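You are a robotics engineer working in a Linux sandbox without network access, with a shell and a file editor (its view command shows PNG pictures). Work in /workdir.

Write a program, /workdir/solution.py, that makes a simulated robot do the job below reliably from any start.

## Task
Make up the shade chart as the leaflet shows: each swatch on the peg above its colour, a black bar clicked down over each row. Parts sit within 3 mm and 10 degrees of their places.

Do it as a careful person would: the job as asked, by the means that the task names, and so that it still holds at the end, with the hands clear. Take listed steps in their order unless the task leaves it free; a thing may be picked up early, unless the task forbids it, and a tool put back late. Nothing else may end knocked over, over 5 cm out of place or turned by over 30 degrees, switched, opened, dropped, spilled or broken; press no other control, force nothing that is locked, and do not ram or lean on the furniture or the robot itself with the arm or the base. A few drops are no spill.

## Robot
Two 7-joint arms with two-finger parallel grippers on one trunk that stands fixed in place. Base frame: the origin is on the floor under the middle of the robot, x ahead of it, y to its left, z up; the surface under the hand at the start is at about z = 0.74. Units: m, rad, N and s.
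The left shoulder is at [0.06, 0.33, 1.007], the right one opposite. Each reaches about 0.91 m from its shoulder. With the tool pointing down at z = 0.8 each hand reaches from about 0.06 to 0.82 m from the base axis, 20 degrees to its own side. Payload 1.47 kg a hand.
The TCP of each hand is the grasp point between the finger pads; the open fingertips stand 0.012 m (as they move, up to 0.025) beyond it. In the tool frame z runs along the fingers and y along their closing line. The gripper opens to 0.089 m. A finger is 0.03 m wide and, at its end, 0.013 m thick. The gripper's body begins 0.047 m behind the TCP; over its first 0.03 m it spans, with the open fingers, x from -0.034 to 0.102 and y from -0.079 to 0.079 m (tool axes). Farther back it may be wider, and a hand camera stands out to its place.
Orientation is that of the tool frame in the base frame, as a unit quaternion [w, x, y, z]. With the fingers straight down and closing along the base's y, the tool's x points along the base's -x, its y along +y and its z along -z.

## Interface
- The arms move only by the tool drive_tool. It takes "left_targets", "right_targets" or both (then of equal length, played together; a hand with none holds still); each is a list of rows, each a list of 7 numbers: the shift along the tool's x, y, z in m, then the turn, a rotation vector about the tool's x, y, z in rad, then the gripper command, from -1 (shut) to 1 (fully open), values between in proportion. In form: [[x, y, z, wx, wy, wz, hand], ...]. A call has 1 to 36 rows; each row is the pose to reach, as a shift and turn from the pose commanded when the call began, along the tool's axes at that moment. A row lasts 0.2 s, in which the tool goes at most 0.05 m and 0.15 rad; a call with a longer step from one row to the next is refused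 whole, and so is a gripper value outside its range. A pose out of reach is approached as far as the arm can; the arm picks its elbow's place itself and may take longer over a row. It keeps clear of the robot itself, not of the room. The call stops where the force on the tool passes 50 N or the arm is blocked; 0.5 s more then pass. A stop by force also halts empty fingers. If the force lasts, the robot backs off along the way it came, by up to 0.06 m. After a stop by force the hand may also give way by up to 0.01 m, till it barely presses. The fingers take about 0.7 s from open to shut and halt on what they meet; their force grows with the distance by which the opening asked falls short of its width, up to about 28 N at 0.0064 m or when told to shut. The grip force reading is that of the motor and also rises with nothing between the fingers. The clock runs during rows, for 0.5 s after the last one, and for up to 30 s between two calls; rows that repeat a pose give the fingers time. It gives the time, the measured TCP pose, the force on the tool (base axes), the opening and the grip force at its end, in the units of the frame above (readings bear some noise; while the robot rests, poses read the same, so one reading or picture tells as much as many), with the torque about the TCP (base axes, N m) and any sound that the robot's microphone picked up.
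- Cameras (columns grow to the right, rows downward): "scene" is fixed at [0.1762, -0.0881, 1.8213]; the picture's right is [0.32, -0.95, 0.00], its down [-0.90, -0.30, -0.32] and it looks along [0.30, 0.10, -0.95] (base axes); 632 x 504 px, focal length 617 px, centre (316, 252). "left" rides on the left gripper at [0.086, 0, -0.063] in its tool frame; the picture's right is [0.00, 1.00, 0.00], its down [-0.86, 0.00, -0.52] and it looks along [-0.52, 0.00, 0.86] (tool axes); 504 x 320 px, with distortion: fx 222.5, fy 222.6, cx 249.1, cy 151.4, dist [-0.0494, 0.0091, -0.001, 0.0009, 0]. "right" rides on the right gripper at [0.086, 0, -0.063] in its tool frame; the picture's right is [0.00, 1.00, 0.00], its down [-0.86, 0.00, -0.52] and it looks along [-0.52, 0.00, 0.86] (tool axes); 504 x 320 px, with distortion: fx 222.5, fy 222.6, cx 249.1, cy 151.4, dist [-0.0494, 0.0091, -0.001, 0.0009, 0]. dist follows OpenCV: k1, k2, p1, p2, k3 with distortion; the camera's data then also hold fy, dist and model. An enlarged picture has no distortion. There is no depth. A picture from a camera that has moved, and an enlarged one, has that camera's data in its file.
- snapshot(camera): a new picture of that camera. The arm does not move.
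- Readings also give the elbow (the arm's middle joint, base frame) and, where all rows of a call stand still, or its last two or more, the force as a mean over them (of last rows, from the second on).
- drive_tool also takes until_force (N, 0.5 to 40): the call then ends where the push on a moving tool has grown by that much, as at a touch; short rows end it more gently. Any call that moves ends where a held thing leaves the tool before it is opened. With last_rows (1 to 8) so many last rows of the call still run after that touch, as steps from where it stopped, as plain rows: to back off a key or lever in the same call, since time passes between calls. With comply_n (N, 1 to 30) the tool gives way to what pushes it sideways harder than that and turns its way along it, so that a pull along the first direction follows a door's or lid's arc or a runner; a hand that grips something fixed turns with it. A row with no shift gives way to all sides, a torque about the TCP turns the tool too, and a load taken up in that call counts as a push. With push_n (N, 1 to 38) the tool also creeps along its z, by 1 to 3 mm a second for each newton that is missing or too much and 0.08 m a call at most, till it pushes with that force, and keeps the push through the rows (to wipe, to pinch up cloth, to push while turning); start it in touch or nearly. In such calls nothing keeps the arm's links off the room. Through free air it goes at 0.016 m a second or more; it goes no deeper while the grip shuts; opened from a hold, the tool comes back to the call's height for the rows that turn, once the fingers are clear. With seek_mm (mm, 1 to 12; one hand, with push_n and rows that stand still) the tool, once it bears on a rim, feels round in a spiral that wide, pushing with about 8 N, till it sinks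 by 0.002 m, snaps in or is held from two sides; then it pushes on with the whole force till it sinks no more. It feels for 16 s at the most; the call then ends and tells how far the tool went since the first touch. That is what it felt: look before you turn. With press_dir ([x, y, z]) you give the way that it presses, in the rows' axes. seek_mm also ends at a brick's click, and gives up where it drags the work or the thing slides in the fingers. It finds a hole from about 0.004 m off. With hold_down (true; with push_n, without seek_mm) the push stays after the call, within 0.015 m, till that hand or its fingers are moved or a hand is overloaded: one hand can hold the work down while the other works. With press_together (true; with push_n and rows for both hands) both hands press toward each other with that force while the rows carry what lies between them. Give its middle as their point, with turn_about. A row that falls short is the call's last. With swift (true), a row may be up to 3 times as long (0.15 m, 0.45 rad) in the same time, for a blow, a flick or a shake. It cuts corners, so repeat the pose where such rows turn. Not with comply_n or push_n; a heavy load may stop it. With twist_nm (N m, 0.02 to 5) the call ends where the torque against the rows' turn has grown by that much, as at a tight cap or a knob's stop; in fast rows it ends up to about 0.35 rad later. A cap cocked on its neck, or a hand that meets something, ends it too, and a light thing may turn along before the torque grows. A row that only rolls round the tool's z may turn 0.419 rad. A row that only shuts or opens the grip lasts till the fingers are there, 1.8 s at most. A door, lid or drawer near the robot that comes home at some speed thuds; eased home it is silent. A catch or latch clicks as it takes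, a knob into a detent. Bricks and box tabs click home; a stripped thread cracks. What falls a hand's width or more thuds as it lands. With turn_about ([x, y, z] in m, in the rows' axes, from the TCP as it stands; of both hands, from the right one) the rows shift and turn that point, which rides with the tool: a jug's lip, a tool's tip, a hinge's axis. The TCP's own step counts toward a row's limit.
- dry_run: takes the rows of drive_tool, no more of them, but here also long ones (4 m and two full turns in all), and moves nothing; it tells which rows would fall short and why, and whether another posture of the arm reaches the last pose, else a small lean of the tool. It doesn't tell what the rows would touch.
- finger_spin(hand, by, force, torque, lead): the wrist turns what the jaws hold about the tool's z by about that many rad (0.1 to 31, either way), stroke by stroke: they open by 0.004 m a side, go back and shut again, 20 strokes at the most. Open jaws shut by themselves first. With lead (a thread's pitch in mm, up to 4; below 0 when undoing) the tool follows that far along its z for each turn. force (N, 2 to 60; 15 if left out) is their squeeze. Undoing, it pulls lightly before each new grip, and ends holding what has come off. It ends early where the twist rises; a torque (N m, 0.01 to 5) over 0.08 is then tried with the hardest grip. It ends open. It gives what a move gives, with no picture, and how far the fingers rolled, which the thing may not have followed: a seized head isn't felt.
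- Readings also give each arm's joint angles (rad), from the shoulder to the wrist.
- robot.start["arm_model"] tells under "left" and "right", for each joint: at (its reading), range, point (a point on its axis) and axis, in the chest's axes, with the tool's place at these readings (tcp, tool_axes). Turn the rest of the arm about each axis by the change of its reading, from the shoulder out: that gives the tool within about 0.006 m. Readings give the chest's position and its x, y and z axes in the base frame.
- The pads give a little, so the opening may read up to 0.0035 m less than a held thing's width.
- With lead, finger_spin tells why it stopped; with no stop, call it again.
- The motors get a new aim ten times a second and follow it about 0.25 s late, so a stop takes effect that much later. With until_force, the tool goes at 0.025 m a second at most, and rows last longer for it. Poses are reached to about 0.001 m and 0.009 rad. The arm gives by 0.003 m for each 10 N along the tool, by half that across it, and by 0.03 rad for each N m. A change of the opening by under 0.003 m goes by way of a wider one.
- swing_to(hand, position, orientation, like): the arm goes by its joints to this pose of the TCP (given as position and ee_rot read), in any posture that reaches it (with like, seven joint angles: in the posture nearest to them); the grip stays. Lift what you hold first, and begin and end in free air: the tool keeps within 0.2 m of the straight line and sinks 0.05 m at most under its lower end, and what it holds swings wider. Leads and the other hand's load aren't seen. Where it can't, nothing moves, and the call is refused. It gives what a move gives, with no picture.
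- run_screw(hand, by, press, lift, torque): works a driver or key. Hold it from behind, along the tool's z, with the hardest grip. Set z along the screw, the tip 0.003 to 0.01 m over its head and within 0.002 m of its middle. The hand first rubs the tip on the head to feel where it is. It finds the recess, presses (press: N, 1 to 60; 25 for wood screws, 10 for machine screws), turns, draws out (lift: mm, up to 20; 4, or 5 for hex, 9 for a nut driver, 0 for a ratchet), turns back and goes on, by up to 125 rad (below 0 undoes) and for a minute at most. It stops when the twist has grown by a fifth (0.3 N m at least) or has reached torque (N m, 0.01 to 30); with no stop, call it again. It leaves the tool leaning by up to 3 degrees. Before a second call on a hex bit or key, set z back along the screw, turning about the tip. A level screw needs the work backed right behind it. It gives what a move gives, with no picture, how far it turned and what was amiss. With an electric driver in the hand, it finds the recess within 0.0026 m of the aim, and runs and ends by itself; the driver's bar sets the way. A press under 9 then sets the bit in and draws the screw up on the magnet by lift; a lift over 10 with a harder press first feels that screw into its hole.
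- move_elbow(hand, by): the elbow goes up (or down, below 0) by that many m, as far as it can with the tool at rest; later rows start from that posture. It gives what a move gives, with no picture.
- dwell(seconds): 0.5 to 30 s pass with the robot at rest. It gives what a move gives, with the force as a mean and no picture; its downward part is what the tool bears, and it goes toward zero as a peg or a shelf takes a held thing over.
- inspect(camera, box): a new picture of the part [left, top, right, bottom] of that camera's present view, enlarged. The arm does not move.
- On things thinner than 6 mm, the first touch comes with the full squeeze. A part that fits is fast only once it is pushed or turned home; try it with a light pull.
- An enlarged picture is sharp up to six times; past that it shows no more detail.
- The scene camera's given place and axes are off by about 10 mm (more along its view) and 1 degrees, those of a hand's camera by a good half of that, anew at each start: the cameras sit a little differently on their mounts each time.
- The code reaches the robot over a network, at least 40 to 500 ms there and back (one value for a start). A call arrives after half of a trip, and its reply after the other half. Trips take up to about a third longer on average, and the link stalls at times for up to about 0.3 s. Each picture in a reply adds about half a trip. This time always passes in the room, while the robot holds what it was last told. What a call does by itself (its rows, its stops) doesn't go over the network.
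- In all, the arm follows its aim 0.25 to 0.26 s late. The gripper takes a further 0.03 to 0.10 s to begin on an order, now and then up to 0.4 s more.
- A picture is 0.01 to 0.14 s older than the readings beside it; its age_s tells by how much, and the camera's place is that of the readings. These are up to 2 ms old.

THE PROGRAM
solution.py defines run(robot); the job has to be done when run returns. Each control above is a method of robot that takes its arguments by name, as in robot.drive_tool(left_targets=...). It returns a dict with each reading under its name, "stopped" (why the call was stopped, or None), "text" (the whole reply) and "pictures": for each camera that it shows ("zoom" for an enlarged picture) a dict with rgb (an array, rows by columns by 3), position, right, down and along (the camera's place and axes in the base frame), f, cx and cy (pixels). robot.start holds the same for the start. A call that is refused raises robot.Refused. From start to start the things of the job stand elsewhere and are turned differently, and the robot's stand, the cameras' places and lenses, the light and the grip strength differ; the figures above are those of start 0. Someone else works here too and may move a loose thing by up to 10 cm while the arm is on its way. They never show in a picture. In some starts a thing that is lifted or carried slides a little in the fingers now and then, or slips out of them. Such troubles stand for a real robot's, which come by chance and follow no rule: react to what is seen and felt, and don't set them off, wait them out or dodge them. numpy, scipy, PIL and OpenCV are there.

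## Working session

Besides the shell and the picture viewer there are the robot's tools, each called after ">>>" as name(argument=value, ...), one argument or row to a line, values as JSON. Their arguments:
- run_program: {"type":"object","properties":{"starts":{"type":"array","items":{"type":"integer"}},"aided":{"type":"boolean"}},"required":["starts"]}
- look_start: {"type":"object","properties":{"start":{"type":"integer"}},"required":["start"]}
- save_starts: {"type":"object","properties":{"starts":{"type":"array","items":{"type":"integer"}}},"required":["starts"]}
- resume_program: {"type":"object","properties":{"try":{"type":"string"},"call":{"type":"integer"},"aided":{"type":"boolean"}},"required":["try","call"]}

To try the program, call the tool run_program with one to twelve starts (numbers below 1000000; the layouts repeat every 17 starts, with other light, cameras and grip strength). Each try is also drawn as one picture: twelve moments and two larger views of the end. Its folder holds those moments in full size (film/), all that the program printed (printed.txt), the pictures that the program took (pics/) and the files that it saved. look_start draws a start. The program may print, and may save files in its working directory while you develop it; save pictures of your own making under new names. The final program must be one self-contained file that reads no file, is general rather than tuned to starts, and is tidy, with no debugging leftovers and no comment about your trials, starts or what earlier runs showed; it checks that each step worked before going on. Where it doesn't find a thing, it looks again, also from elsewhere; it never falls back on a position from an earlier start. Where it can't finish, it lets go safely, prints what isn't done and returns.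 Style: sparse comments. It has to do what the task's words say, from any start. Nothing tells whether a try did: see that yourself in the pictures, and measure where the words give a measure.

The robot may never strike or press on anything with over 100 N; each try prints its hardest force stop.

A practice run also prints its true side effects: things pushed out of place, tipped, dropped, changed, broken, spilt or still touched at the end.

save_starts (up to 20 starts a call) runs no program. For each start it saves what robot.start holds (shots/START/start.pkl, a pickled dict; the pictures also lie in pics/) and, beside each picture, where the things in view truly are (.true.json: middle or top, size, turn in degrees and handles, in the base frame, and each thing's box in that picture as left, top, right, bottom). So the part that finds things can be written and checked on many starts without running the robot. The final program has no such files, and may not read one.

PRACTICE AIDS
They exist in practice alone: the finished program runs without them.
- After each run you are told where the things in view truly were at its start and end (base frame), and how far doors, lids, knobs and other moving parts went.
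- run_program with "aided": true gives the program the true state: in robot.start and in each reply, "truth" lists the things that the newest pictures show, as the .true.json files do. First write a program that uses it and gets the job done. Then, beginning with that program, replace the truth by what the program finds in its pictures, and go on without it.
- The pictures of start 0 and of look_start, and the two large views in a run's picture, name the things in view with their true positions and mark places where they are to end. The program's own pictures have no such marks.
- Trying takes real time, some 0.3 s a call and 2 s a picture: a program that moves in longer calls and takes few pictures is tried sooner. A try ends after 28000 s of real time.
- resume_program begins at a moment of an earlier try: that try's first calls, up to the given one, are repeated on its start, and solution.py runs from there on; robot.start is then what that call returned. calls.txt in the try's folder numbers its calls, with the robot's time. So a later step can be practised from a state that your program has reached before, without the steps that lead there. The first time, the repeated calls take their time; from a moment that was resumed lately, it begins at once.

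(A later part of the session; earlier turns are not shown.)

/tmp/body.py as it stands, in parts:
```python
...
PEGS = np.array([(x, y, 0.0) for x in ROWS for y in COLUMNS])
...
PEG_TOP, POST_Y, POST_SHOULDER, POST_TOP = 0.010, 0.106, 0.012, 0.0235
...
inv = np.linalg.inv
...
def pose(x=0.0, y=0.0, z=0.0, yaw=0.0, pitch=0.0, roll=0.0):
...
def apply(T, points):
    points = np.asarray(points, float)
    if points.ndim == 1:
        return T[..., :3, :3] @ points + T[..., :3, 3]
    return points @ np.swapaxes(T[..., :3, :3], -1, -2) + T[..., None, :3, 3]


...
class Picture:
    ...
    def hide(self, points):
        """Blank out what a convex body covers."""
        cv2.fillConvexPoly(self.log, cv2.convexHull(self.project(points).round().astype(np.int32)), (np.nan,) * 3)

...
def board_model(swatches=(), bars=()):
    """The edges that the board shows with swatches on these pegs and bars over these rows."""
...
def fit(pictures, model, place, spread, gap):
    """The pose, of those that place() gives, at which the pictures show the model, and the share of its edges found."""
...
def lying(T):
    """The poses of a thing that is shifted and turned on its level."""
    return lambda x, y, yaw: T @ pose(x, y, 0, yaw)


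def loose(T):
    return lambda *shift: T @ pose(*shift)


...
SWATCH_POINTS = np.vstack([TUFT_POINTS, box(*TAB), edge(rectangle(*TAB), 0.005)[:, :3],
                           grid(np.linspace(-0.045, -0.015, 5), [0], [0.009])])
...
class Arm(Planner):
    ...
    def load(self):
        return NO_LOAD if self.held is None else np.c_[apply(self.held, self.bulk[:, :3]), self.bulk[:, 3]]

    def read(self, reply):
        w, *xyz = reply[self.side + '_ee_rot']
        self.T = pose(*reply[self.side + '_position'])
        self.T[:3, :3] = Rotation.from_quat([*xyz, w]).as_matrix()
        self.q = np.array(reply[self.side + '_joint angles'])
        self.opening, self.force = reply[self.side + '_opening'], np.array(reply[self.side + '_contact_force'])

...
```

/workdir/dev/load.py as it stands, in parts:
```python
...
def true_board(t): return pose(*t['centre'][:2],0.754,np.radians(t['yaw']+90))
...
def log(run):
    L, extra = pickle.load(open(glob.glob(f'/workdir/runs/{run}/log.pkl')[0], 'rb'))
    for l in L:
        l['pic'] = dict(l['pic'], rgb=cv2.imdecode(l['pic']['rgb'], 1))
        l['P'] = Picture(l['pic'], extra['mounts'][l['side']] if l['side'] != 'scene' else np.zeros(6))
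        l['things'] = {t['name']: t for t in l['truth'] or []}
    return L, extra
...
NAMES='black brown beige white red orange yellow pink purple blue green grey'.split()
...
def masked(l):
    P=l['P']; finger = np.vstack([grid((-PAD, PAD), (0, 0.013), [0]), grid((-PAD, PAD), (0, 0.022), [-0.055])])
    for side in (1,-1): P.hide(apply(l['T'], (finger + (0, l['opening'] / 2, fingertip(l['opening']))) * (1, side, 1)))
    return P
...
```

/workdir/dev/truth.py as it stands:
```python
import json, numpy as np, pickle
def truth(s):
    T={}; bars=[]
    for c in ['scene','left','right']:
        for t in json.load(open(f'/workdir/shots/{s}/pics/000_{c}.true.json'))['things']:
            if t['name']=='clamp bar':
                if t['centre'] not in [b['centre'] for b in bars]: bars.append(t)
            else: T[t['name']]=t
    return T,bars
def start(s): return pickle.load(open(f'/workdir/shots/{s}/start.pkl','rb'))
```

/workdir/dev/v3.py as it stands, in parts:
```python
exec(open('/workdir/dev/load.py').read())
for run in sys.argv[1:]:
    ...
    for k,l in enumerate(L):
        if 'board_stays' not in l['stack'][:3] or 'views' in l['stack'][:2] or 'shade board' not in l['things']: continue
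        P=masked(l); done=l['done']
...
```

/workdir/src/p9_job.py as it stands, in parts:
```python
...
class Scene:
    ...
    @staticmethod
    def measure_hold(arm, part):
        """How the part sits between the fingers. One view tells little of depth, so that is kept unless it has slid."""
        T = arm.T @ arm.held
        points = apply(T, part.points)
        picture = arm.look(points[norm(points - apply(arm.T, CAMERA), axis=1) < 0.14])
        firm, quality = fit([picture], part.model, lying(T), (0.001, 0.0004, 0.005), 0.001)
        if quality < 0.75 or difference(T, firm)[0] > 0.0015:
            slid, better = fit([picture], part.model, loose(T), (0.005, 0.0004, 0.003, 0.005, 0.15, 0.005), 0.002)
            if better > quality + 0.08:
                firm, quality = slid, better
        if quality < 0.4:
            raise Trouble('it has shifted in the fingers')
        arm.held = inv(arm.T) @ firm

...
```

```bash
cd /workdir/dev && export OPENBLAS_NUM_THREADS=1 && grep -h "cal " /workdir/runs/021_*/debug.txt | cut -c1-200; ls /workdir/runs/*/log.pkl | tr '\n' ' '; cat > v4.py <<'E'
exec(open('/workdir/dev/load.py').read())
R=[]
for run in sys.argv[1:]:
    L,e=log(run)
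    for k,l in enumerate(L):
        if 'measure_hold' not in l['stack'][:2] or sum(l['done'])>=12 or 'views' in L[k-1]['stack'][:2]: continue
        b=L[k-1]; P=masked(b); done=b['done']; P.hide(apply(b['T']@b['held'],SWATCH_POINTS))
        i=done.index(False); name=NAMES[i]+' swatch'
        if name not in l['things'] or 'shade board' not in b['things']: continue
        model=board_model([i for i in range(12) if done[i]],[]); tb=true_board(b['things']['shade board']); B=b['board']
        peg=PEGS[i]+(0,0,PEG_TOP); row=[]
        S=pose(*peg)
        for place,sp in ((lying(B),(0.003,0.003,0.015)),(lambda x,y,z,yaw:B@pose(x,y,z,yaw),(0.003,0.003,0.002,0.015)),(lambda *x:B@S@pose(*x)@inv(S),(0.003,0.003,0.002,0.015,0.006,0.006))):
            T,q=fit([P],model,place,sp,0.003); row+=[*(apply(inv(tb),apply(T,peg))-peg)*1000,q]
        H=l['T']@l['held']; fs=[f for f in e['fits'] if k in f['pics']]
        t=l['things'][name]; c=np.array(t['centre'])
        if t['tilt']>3: continue
        hs=[H,fs[0]['T'],fs[-1]['T'] if fs[-1]['q']>fs[0]['q']+0.08 else fs[0]['T']]
        Ph=masked(l); hs.append(fit([Ph],swatch_model,loose(H),(0.002,0.0006,0.0015,0.005,0.02,0.005),0.001)[0])
        for h in hs: row+=list((apply(h,(-0.023,0,0.006))-c)@tb[:3,:3]*1000)
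        R.append([int(run.split('start')[1]),k,l['side']=='left',np.sign(l['held'][0,0])]+row)
pickle.dump(np.array(R),open(f'/tmp/v4_{sys.argv[1]}.pkl','wb'))
E
(python v4.py 021_start8 021_start2 & python v4.py 021_start10 021_start6; wait); python - <<'E'
import pickle,glob,numpy as np
np.set_printoptions(precision=1,suppress=True,linewidth=220,threshold=100000)
R=np.vstack([pickle.load(open(f,'rb')) for f in glob.glob('/tmp/v4_*.pkl')])
print(R)
for a,n in ((4,'3dof'),(8,'4dof'),(12,'6dof')):
    for h,m in ((16,'prior'),(19,'firm'),(22,'used'),(25,'loose')):
        d=R[:,a:a+2]-R[:,h:h+2]; print(n,m,'rms %.2f %.2f'%tuple(np.sqrt((d**2).mean(0))),'max',abs(d).max(0),'q %.2f'%R[:,a+3].mean())
E
```

```text
[11 p4] cal right [ 0.0026 -0.0025  0.0047  0.0072  0.0009 -0.0003] board [ 0.6285 -0.0302  0.7538] -0.003 true shade d [1.5 0.2 0. ] yaw 0.2 tilt 0
[22 p9] cal left [-0.0061  0.002   0.0146 -0.0037 -0.0041  0.0107] board [ 0.6297 -0.0311  0.7539] -0.002 true shade d [0.3 1.1 0. ] yaw 0.1 tilt 0
[12 p4] cal right [ 0.0004 -0.0003 -0.0033  0.0108  0.0061 -0.0115] board [ 0.5817 -0.0514  0.7534] 0.013 true shade d [-0.7  1.4  0. ] yaw 0.3 tilt 0
[23 p9] cal left [ 0.0045 -0.0021 -0.0002 -0.0102 -0.0017 -0.0002] board [ 0.5816 -0.0499  0.7537] 0.012 true shade d [-0.6 -0.1  0. ] yaw 0.3 tilt 0
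[11 p4] cal right [ 0.0023  0.0055  0.005  -0.0021 -0.0035 -0.0052] board [0.5713 0.0002 0.7536] 0.010 true shade d [-1.3 -0.2  0. ] yaw 0.4 tilt 0
[23 p9] cal left [-0.0048 -0.0006 -0.0027  0.0004  0.0044 -0.0064] board [ 0.5705 -0.0006  0.7536] 0.013 true shade d [-0.5  0.6  0. ] yaw 0.3 tilt 0
[11 p4] cal right [-0.0008  0.0013  0.0192  0.0094  0.0019 -0.    ] board [ 0.7249 -0.0914  0.7531] 0.008 true shade d [1.1 0.4 0. ] yaw -0.4 tilt 0
[39 p15] cal left [-0.0003 -0.0043  0.0063 -0.0041 -0.0049  0.0006] board [ 0.6716 -0.0762  0.7535] 0.033 true shade d [0.4 0.2 0. ] yaw 0.1 tilt 0
/workdir/runs/004_start0/log.pkl /workdir/runs/005_start0/log.pkl /workdir/runs/006_start0/log.pkl /workdir/runs/007_start0/log.pkl /workdir/runs/008_start0/log.pkl /workdir/runs/009_start1/log.pkl /workdir/runs/009_start10/log.pkl /workdir/runs/009_start13/log.pkl /workdir/runs/009_start14/log.pkl /workdir/runs/009_start16/log.pkl /workdir/runs/009_start3/log.pkl /workdir/runs/009_start5/log.pkl /workdir/runs/009_start7/log.pkl /workdir/runs/009_start8/log.pkl /workdir/runs/009_start9/log.pkl /workdir/runs/010_start0/log.pkl /workdir/runs/011_start1/log.pkl /workdir/runs/011_start13/log.pkl /workdir/runs/011_start14/log.pkl /workdir/runs/011_start8/log.pkl /workdir/runs/012_start1/log.pkl /workdir/runs/012_start10/log.pkl /workdir/runs/012_start5/log.pkl /workdir/runs/012_start8/log.pkl /workdir/runs/012_start9/log.pkl /workdir/runs/016_start10/log.pkl /workdir/runs/016_start2/log.pkl /workdir/runs/016_start3/log.pkl /workdir/runs/016_start4/log.pkl /workdir/runs/016_start6/log.pkl /workdir/runs/016_start8/log.pkl /workdir/runs/017_start0/log.pkl /workdir/runs/017_start11/log.pkl /workdir/runs/017_start12/log.pkl /workdir/runs/017_start5/log.pkl /workdir/runs/017_start7/log.pkl /workdir/runs/018_start0/log.pkl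 /workdir/runs/018_start11/log.pkl /workdir/runs/018_start15/log.pkl /workdir/runs/018_start7/log.pkl /workdir/runs/020_start6/log.pkl /workdir/runs/021_start10/log.pkl /workdir/runs/021_start2/log.pkl /workdir/runs/021_start6/log.pkl /workdir/runs/021_start8/log.pkl [[ 10.   21.    1.   -1.   -0.4  -1.3  -0.1   0.7  -0.4  -1.1  -0.2   0.6  -0.4  -1.   -0.3   0.6  -1.3   0.    0.6  -1.5  -1.4   0.6  -1.5  -1.4   0.6  -1.2  -1.4   0.4]
 [ 10.   24.    1.   -1.   -0.4  -1.1  -0.1   0.6  -0.4  -1.2  -0.1   0.6  -0.4  -0.9  -0.1   0.6  -1.2  -1.9   1.   -1.8  -1.4   1.   -1.8  -1.4   1.   -1.5  -1.4   0.6]
 [ 10.   27.    1.   -1.   -0.4  -1.   -0.1   0.6  -0.5  -1.1   0.1   0.6  -0.5  -1.   -0.    0.6  -2.1  -0.8   0.4  -0.9  -0.8   0.4  -0.9  -0.8   0.4  -1.4  -0.7   0.9]
 [ 10.   32.    1.    1.    0.2  -0.7  -0.1   0.8   0.2  -0.7  -0.    0.8   0.2  -1.1   0.2   0.8   0.9  -0.3  -0.5   0.3  -0.4  -0.5   0.3  -0.4  -0.5   1.   -0.4   0.6]
 [ 10.   37.    1.   -1.   -1.   -1.1  -0.1   0.5  -0.9  -1.   -0.4   0.5  -0.7  -1.   -0.6   0.6  -0.9   0.3  -0.1  -0.7  -0.4  -0.1  -0.7  -0.4  -0.1   2.2  -0.4  -1.5]
 [ 10.   42.    1.    1.   -0.   -1.   -0.1   0.6   0.   -0.8  -0.6   0.6   0.   -0.9  -0.6   0.6  -0.2  -0.8  -0.3  -0.1  -1.1  -0.3  -0.1  -1.1  -0.3   0.1  -1.1   0.1]
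 [ 10.   45.    1.    1.    0.   -0.8  -0.1   0.6   0.   -0.7  -0.4   0.6   0.   -0.8  -0.5   0.6   0.   -0.5  -0.2   0.2  -0.5  -0.2   0.2  -0.5  -0.2   0.3  -0.5   0.3]
 [ 10.   48.    1.    1.   -0.2  -0.7  -0.1   0.6  -0.2  -0.7  -0.3   0.6  -0.2  -0.7  -0.3   0.6  -0.2  -0.9   0.1  -0.5  -0.6   0.1  -0.5  -0.6   0.1  -0.5  -0.6   0.1]
 [ 10.   53.    1.    1.   -0.4  -0.7  -0.1   0.9  -0.2  -0.8  -0.4   0.9  -0.1  -0.8  -0.4   0.9  -0.5  -0.7  -0.9  -0.1  -1.3  -0.9  -0.1  -1.3  -0.9  -0.1  -1.3  -0.8]
 [ 10.   58.    1.   -1.   -0.6  -1.2  -0.1   0.8  -0.8  -1.2  -0.2   0.8  -0.8  -1.4  -0.1   0.8   0.5   0.1  -0.2  -0.5  -1.2  -0.2  -0.5  -1.2  -0.2  -0.7  -1.2  -0.1]
 [ 10.  104.    1.   -1.   -0.5  -1.1  -0.1   0.9  -0.4  -1.1  -0.2   0.8  -0.3  -1.1  -0.2   0.9  -0.2   0.1   1.3  -0.6  -0.8   1.3  -0.6  -0.8   1.3   1.   -0.9  -0.2]
 [ 10.  109.    1.    1.   -0.2  -0.8  -0.1   0.9   0.1  -1.    0.3   1.    0.1  -0.8   0.1   1.   -0.4  -0.1  -0.9  -0.9  -0.4  -0.9  -0.9  -0.4  -0.9   0.   -0.4   0.1]
 [ 10.  134.    1.   -1.   -0.2  -1.   -0.1   0.8  -0.2  -1.   -0.1   0.9  -0.2  -1.1  -0.    0.9  -0.4  -0.4  -1.3   0.2  -1.3  -1.3   0.2  -1.3  -1.3  -0.6  -1.4  -0.3]
 [ 10.  148.    1.    1.    0.2  -0.9  -0.1   1.    0.2  -0.9  -0.1   1.    0.2  -0.8  -0.1   1.   -0.9   0.3  -1.   -0.4  -0.5  -1.   -0.4  -0.5  -1.    0.3  -0.5  -0.3]
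 [ 10.  153.    1.    1.    0.3  -0.9  -0.1   0.9   0.4  -0.9  -0.4   0.9   0.4  -0.9  -0.4   0.9   0.4  -0.3  -0.7  -0.   -0.8  -0.7  -0.   -0.8  -0.7   1.   -0.7   0.2]
 [  6.   28.    1.   -1.   -0.2  -1.1  -0.4   0.8  -0.   -0.8  -1.    0.8  -0.   -0.8  -0.9   0.8  -0.1   0.7  -0.   -0.7  -0.3  -0.   -0.7  -0.3  -0.   -1.5  -0.4   0.8]
 [  6.   33.    1.   -1.   -0.2  -1.   -0.4   0.9   0.1  -0.8  -0.7   0.8  -0.2  -0.8  -0.6   0.8  -1.3   0.6  -0.5  -1.7  -0.2  -0.5  -1.7  -0.2  -0.5  -2.2  -0.2  -0.1]
 [  6.   38.    1.   -1.   -0.4  -1.   -0.4   0.8  -0.4  -1.   -0.3   0.8  -0.5  -1.1  -0.4   0.8  -0.9   0.1  -1.2  -0.3  -0.2  -1.2  -0.3  -0.2  -1.2   1.8  -0.   -2.7]
 [  6.   43.    1.    1.    0.8  -0.4  -0.4   0.9   0.7  -0.4  -0.8   0.9   0.7  -0.4  -0.7   0.9   1.1  -0.4  -0.8   0.7   0.1  -0.8   0.7   0.1  -0.8   0.8   0.1  -0.7]
 [  6.   51.    1.    1.    1.2  -0.4  -0.4   0.9   1.2  -0.4  -0.4   0.9   1.2  -0.4  -0.4   0.9   0.2  -0.8  -1.5  -0.2  -0.   -1.5  -0.2  -0.   -1.5   0.6   0.   -0.5]
 [  6.   59.    1.    1.    0.1  -0.7  -0.4   0.6   0.5  -0.4  -1.    0.8   0.8  -0.7  -0.9   0.8   0.2   0.   -1.7  -0.2   0.   -1.7  -0.2   0.   -1.7   0.6   0.2  -0.6]
 [  6.   78.    1.    1.   -0.5  -0.3  -0.4   0.7   0.1  -0.3  -1.    0.8   0.2  -0.4  -1.    0.8  -0.2   1.   -2.4  -1.2   0.6  -2.4   1.7   0.6  -0.   -0.1   0.6  -1.2]
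 [  6.   81.    1.    1.   -0.6  -0.4  -0.4   0.7   0.3  -0.4  -0.9   0.8   0.4  -0.5  -1.    0.8   2.4  -0.1   0.8   3.6   0.7   0.8   3.6   0.7   0.8   2.8   0.7   0.1]
 [  6.   84.    1.    1.   -0.1  -0.4  -0.4   0.7   0.7  -0.3  -1.1   0.8   0.8  -0.4  -1.1   0.8   3.6   0.3   0.8   3.3   0.7   0.8   3.3   0.7   0.8   3.4   0.6   0.8]
 [  6.   87.    1.    1.   -0.3  -0.3  -0.4   0.8   0.2  -0.3  -0.8   0.9   0.3  -0.5  -0.9   0.8   3.3   1.3   1.3   3.2   0.9   1.3   3.2   0.9   1.3   3.2   0.9   1.2]
 [  6.   90.    1.    1.   -0.3  -0.5  -0.4   0.8   0.1  -0.6  -0.8   0.9   0.2  -0.7  -0.8   0.8   3.3   0.7   1.2   3.1   0.6   1.2   3.1   0.6   1.2   2.8   0.7   0.8]
 [  6.  106.    1.   -1.   -0.4  -1.   -0.4   0.9  -0.1  -0.9  -0.2   0.8  -0.4  -1.3  -0.4   0.8  -0.4   0.3  -2.   -0.   -0.1  -2.   -0.   -0.1  -2.   -0.8  -0.1  -1. ]
 [  6.  111.    1.   -1.   -0.2  -0.8  -0.4   0.9  -0.1  -0.8  -0.3   0.9  -0.4  -1.1  -0.9   0.9  -0.1   0.4   0.2  -0.7  -0.2   0.2   1.3  -0.1  -2.7  -0.7  -0.2  -0.6]
 [  6.  116.    1.   -1.   -0.2  -0.6  -0.4   0.9  -0.2  -0.6  -0.1   0.9  -0.3  -0.6  -0.1   0.9  -1.3  -0.5  -0.3  -1.1  -0.6  -0.3  -1.1  -0.6  -0.3  -2.3  -0.7   0.7]
 [  6.  132.    1.    1.    0.6  -0.3  -0.4   0.9   0.8  -0.2  -0.9   0.9   0.8  -0.4  -0.8   0.9   0.7  -0.   -1.4   0.5   0.5  -1.4   0.5   0.5  -1.4   0.9   0.5  -1. ]
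 [  8.   38.    1.    1.    0.2  -0.4  -0.5   0.6   0.2  -0.7   0.4   0.6   0.2  -0.3  -0.2   0.6   1.2  -0.4  -0.6   0.9  -0.7  -0.6   0.9  -0.7  -0.6   0.9  -0.7  -0.7]
 [  8.   43.    1.    1.    0.1  -0.4  -0.5   0.8   0.1  -0.4  -0.5   0.8   0.1  -0.2  -0.6   0.8   0.4  -0.1  -0.7   0.3  -0.4  -0.7   0.3  -0.4  -0.7   0.2  -0.4  -0.9]
 [  8.   48.    1.    1.   -0.1  -0.6  -0.5   0.8  -0.2  -0.7  -0.4   0.8  -0.1  -0.9  -0.6   0.8   0.7   0.3   0.2   0.4  -0.1   0.2   0.4  -0.1   0.2   0.3  -0.1  -0.7]
 [  8.   65.    0.   -1.   -2.3  -0.4  -0.5   0.3  -2.1  -0.9  -1.1   0.3  -2.1  -0.9  -1.    0.3   1.   -1.   -1.7   0.4  -0.1  -1.7   0.4  -0.1  -1.7   1.3  -0.1  -2.3]
 [  8.   81.    0.    1.   -1.3  -0.4  -0.5   0.6  -1.4  -0.5  -1.    0.6  -1.4  -0.6  -1.1   0.6  -0.3   0.   -1.1  -0.1  -0.1  -1.1  -0.1  -0.1  -1.1   0.4  -0.1  -0.4]
 [  8.   86.    1.   -1.   -0.4   0.   -0.5   0.7  -0.3   0.1  -0.6   0.7  -0.5  -0.   -0.5   0.7  -0.1  -0.2   0.8  -1.1  -0.4   0.8  -1.1  -0.4   0.8  -0.9  -0.4   0.8]
 [  8.   89.    1.   -1.   -0.1  -0.1  -0.5   0.6  -0.    0.1  -0.9   0.8  -0.2  -0.   -0.8   0.8  -1.5   0.    0.2  -1.2   0.1   0.2  -1.2   0.1   0.2  -1.7   0.2   0.6]
 [  8.   92.    1.   -1.   -0.3   0.1  -0.5   0.7  -0.2   0.2  -0.8   0.8  -0.3   0.1  -0.6   0.8  -1.2   0.3   0.5  -1.7   0.2   0.5  -1.7   0.2   0.5  -2.    0.2   0.7]
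 [  8.   97.    1.   -1.   -0.1   0.1  -0.5   0.7  -0.3   0.3  -0.9   0.8  -0.5   0.1  -0.8   0.8  -0.1  -0.2  -0.3  -0.4  -0.7  -0.3  -0.4  -0.7  -0.3  -1.   -0.7   0.3]
 [  8.  102.    1.   -1.    0.3   0.1  -0.5   0.7  -0.3   0.1  -0.7   0.7  -0.3   0.   -0.6   0.7  -0.5  -0.2  -0.1  -1.5  -0.5  -0.1  -1.5  -0.5  -0.1   1.   -0.6  -1. ]
 [  8.  105.    1.   -1.    1.1   0.3  -0.5   0.6  -0.2   0.2  -0.9   0.6  -0.1   0.3  -0.8   0.6  -1.2  -0.1  -0.4  -0.9   0.   -0.4  -0.9   0.   -0.4  -1.9   0.2   0.3]
 [  8.  112.    1.   -1.    0.2   0.5  -0.5   0.7  -0.2   0.4  -0.8   0.7  -0.3   0.3  -0.9   0.7  -1.4  -0.5   0.   -1.8  -0.1   0.   -1.8  -0.1   0.    0.3  -0.2  -0.8]
 [  8.  117.    0.   -1.   -2.2  -0.4  -0.5   0.6  -2.1  -0.5  -1.    0.6  -2.1  -0.3  -0.8   0.6   0.4  -0.2  -0.5  -2.1  -0.8  -0.5  -2.1  -0.8  -0.5  -2.   -0.8  -0.6]
 [  8.  122.    1.   -1.   -0.    0.4  -0.5   0.9  -0.    0.4  -0.6   0.9   0.    0.3  -0.5   0.9  -0.7   0.3   0.2  -0.6  -0.3   0.2  -0.6  -0.3   0.2  -1.1  -0.3   0.6]
 [  8.  131.    1.   -1.   -0.4   0.4  -0.5   0.9  -0.4   0.5  -0.7   0.9  -0.5   0.3  -0.5   0.9  -0.4   0.2  -0.5  -0.3  -0.2  -0.5  -0.3  -0.2  -0.5  -0.9  -0.1   0.2]
 [  8.  143.    1.   -1.   -0.3   0.2  -0.5   0.9  -0.3   0.2  -0.7   0.9  -0.3   0.3  -0.6   0.9  -0.7  -0.4  -0.3  -0.4  -0.8  -0.3  -0.4  -0.8  -0.3  -1.2  -0.7   0.5]
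 [  8.  148.    1.   -1.   -0.6   0.2  -0.5   0.9  -0.5   0.1  -0.7   0.8  -0.6   0.1  -0.7   0.8  -0.2  -0.1  -1.   -0.1  -0.3  -1.   -0.1  -0.3  -1.   -0.8  -0.3  -0.3]
 [  2.   22.    1.   -1.    0.5   0.   -0.3   0.8   0.6   0.1  -0.4   0.8   0.6   0.   -0.3   0.7  -1.5   0.    0.9  -0.8   0.7   0.9  -0.8   0.7   0.9  -1.    0.8   1.2]
 [  2.   27.    1.   -1.    0.1  -0.5  -0.3   0.8   0.3  -0.3  -0.6   0.8   0.3  -0.2  -0.6   0.8  -1.1   0.4  -0.   -0.7   0.9  -0.   -0.7   0.9  -0.   -0.9   1.    0.3]
 [  2.   30.    1.   -1.    0.   -0.4  -0.3   0.8   0.1  -0.4  -0.3   0.8   0.1  -0.3  -0.4   0.8  -0.6   0.    0.2  -0.9   0.    0.2  -0.9   0.    0.2  -1.9   0.2   1.1]
 [  2.   33.    1.   -1.   -0.2  -0.6  -0.3   0.8   0.   -0.5  -0.6   0.8   0.   -0.4  -0.6   0.8  -0.9   0.1  -0.1  -1.   -0.   -0.1  -1.   -0.   -0.1  -0.6  -0.1  -0.1]
 [  2.   38.    1.   -1.   -0.3  -0.   -0.3   0.6  -0.3  -0.1  -0.4   0.6  -0.1   0.3  -0.5   0.6  -0.3  -0.1  -0.3  -0.7   0.5  -0.3  -1.4   0.7   0.5   1.1   0.6  -0.8]
 [  2.   41.    1.   -1.   -0.5  -1.1  -0.3   0.5  -0.3  -1.1  -0.2   0.5  -0.3  -1.1  -0.2   0.6  -2.2   1.9   0.   -0.5   1.    0.1   9.6   1.   -5.5   0.9   0.9  -0.7]
 [  2.   49.    1.    1.    0.8  -1.   -0.3   0.8   0.8  -1.   -0.3   0.8   0.8  -1.3  -0.4   0.8   1.   -0.5  -1.1   0.2  -0.1  -1.1   0.2  -0.1  -1.1   0.7  -0.1  -0.4]
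 [  2.   58.    0.   -1.   -0.4  -1.7  -0.3   0.7  -0.4  -1.8  -0.4   0.7  -0.3  -1.7  -0.3   0.7  -0.4  -0.5  -0.1   0.   -1.   -0.1   0.   -1.   -0.1  -0.1  -1.   -0.1]
 [  2.   63.    1.   -1.    1.2   0.2  -0.3   0.9   1.    0.2  -0.1   0.9   0.7   0.2  -0.2   0.9  -1.7  -0.8   0.4  -0.3   0.1   0.4  -0.3   0.1   0.4  -1.2   0.3   1.3]
 [  2.   68.    1.   -1.    0.   -0.3  -0.3   0.8   0.1  -0.4  -0.2   0.8  -0.   -0.3  -0.2   0.8  -0.6   0.4  -0.6   0.3   0.8  -0.6   0.3   0.8  -0.6  -1.7   0.9   0.8]
 [  2.   73.    1.   -1.    0.1   0.2  -0.3   0.8  -0.2   0.2  -0.5   0.9  -0.2   0.2  -0.5   0.9   0.3  -0.3   0.7  -1.    0.3   0.7  -1.    0.3   0.7  -0.3   0.1   0. ]
 [  2.   81.    1.   -1.    0.1   0.1  -0.3   0.9   0.1   0.1  -0.3   0.9  -0.1   0.1  -0.3   0.9  -1.1  -0.7   1.4  -0.8   0.4   1.4  -0.8   0.4   1.4   0.5   0.1  -0.4]
 [  2.   84.    1.   -1.   -0.2   0.1  -0.3   0.8  -0.3   0.1  -0.3   0.8  -0.6   0.   -0.3   0.8  -0.5   0.9   0.9  -0.8   0.8   0.9  -0.8   0.8   0.9   0.6   0.6  -0.8]
 [  2.   87.    1.   -1.    0.    0.   -0.3   0.9  -0.1   0.   -0.2   0.9  -0.3   0.   -0.2   0.9  -1.2   0.9   1.1  -0.9   0.8   1.1  -0.9   0.8   1.1  -0.5   0.7   0.1]
 [  2.   97.    1.    1.    1.    0.7  -0.3   0.9   1.1   0.7  -0.5   0.9   1.1   0.5  -0.5   0.9   1.5  -0.2  -1.5   0.7  -0.   -1.5   0.7  -0.   -1.5   1.4  -0.1  -0.7]
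 [  2.  102.    1.   -1.   -0.1   0.4  -0.3   0.9  -0.1   0.3  -0.6   0.9  -0.1   0.6  -0.5   0.9   0.6   0.2   0.3  -0.3   0.3   0.3  -0.3   0.3   0.3  -1.2   0.4   1.1]
 [  2.  107.    1.   -1.   -0.3   0.6  -0.3   0.9  -0.3   0.6  -0.4   0.9  -0.3   0.6  -0.3   0.9  -0.5  -0.2   0.    0.    0.3   0.    0.    0.3   0.   -0.7   0.5   0.9]]
3dof prior rms 1.33 0.87 max [3.7 3. ] q 0.77
3dof firm rms 1.25 0.67 max [4.2 2.1] q 0.77
3dof used rms 1.80 0.67 max [10.1  2.1] q 0.77
3dof loose rms 1.45 0.67 max [3.6 2. ] q 0.77
4dof prior rms 1.21 0.84 max [3.2 3. ] q 0.79
4dof firm rms 1.10 0.65 max [3.2 2.1] q 0.79
4dof used rms 1.68 0.66 max [9.9 2.1] q 0.79
4dof loose rms 1.34 0.66 max [3.4 2. ] q 0.79
6dof prior rms 1.17 0.89 max [3.1 3. ] q 0.79
6dof firm rms 1.07 0.70 max [3.2 2.1] q 0.79
6dof used rms 1.66 0.70 max [9.9 2.1] q 0.79
6dof loose rms 1.29 0.70 max [3.4 2. ] q 0.79
```

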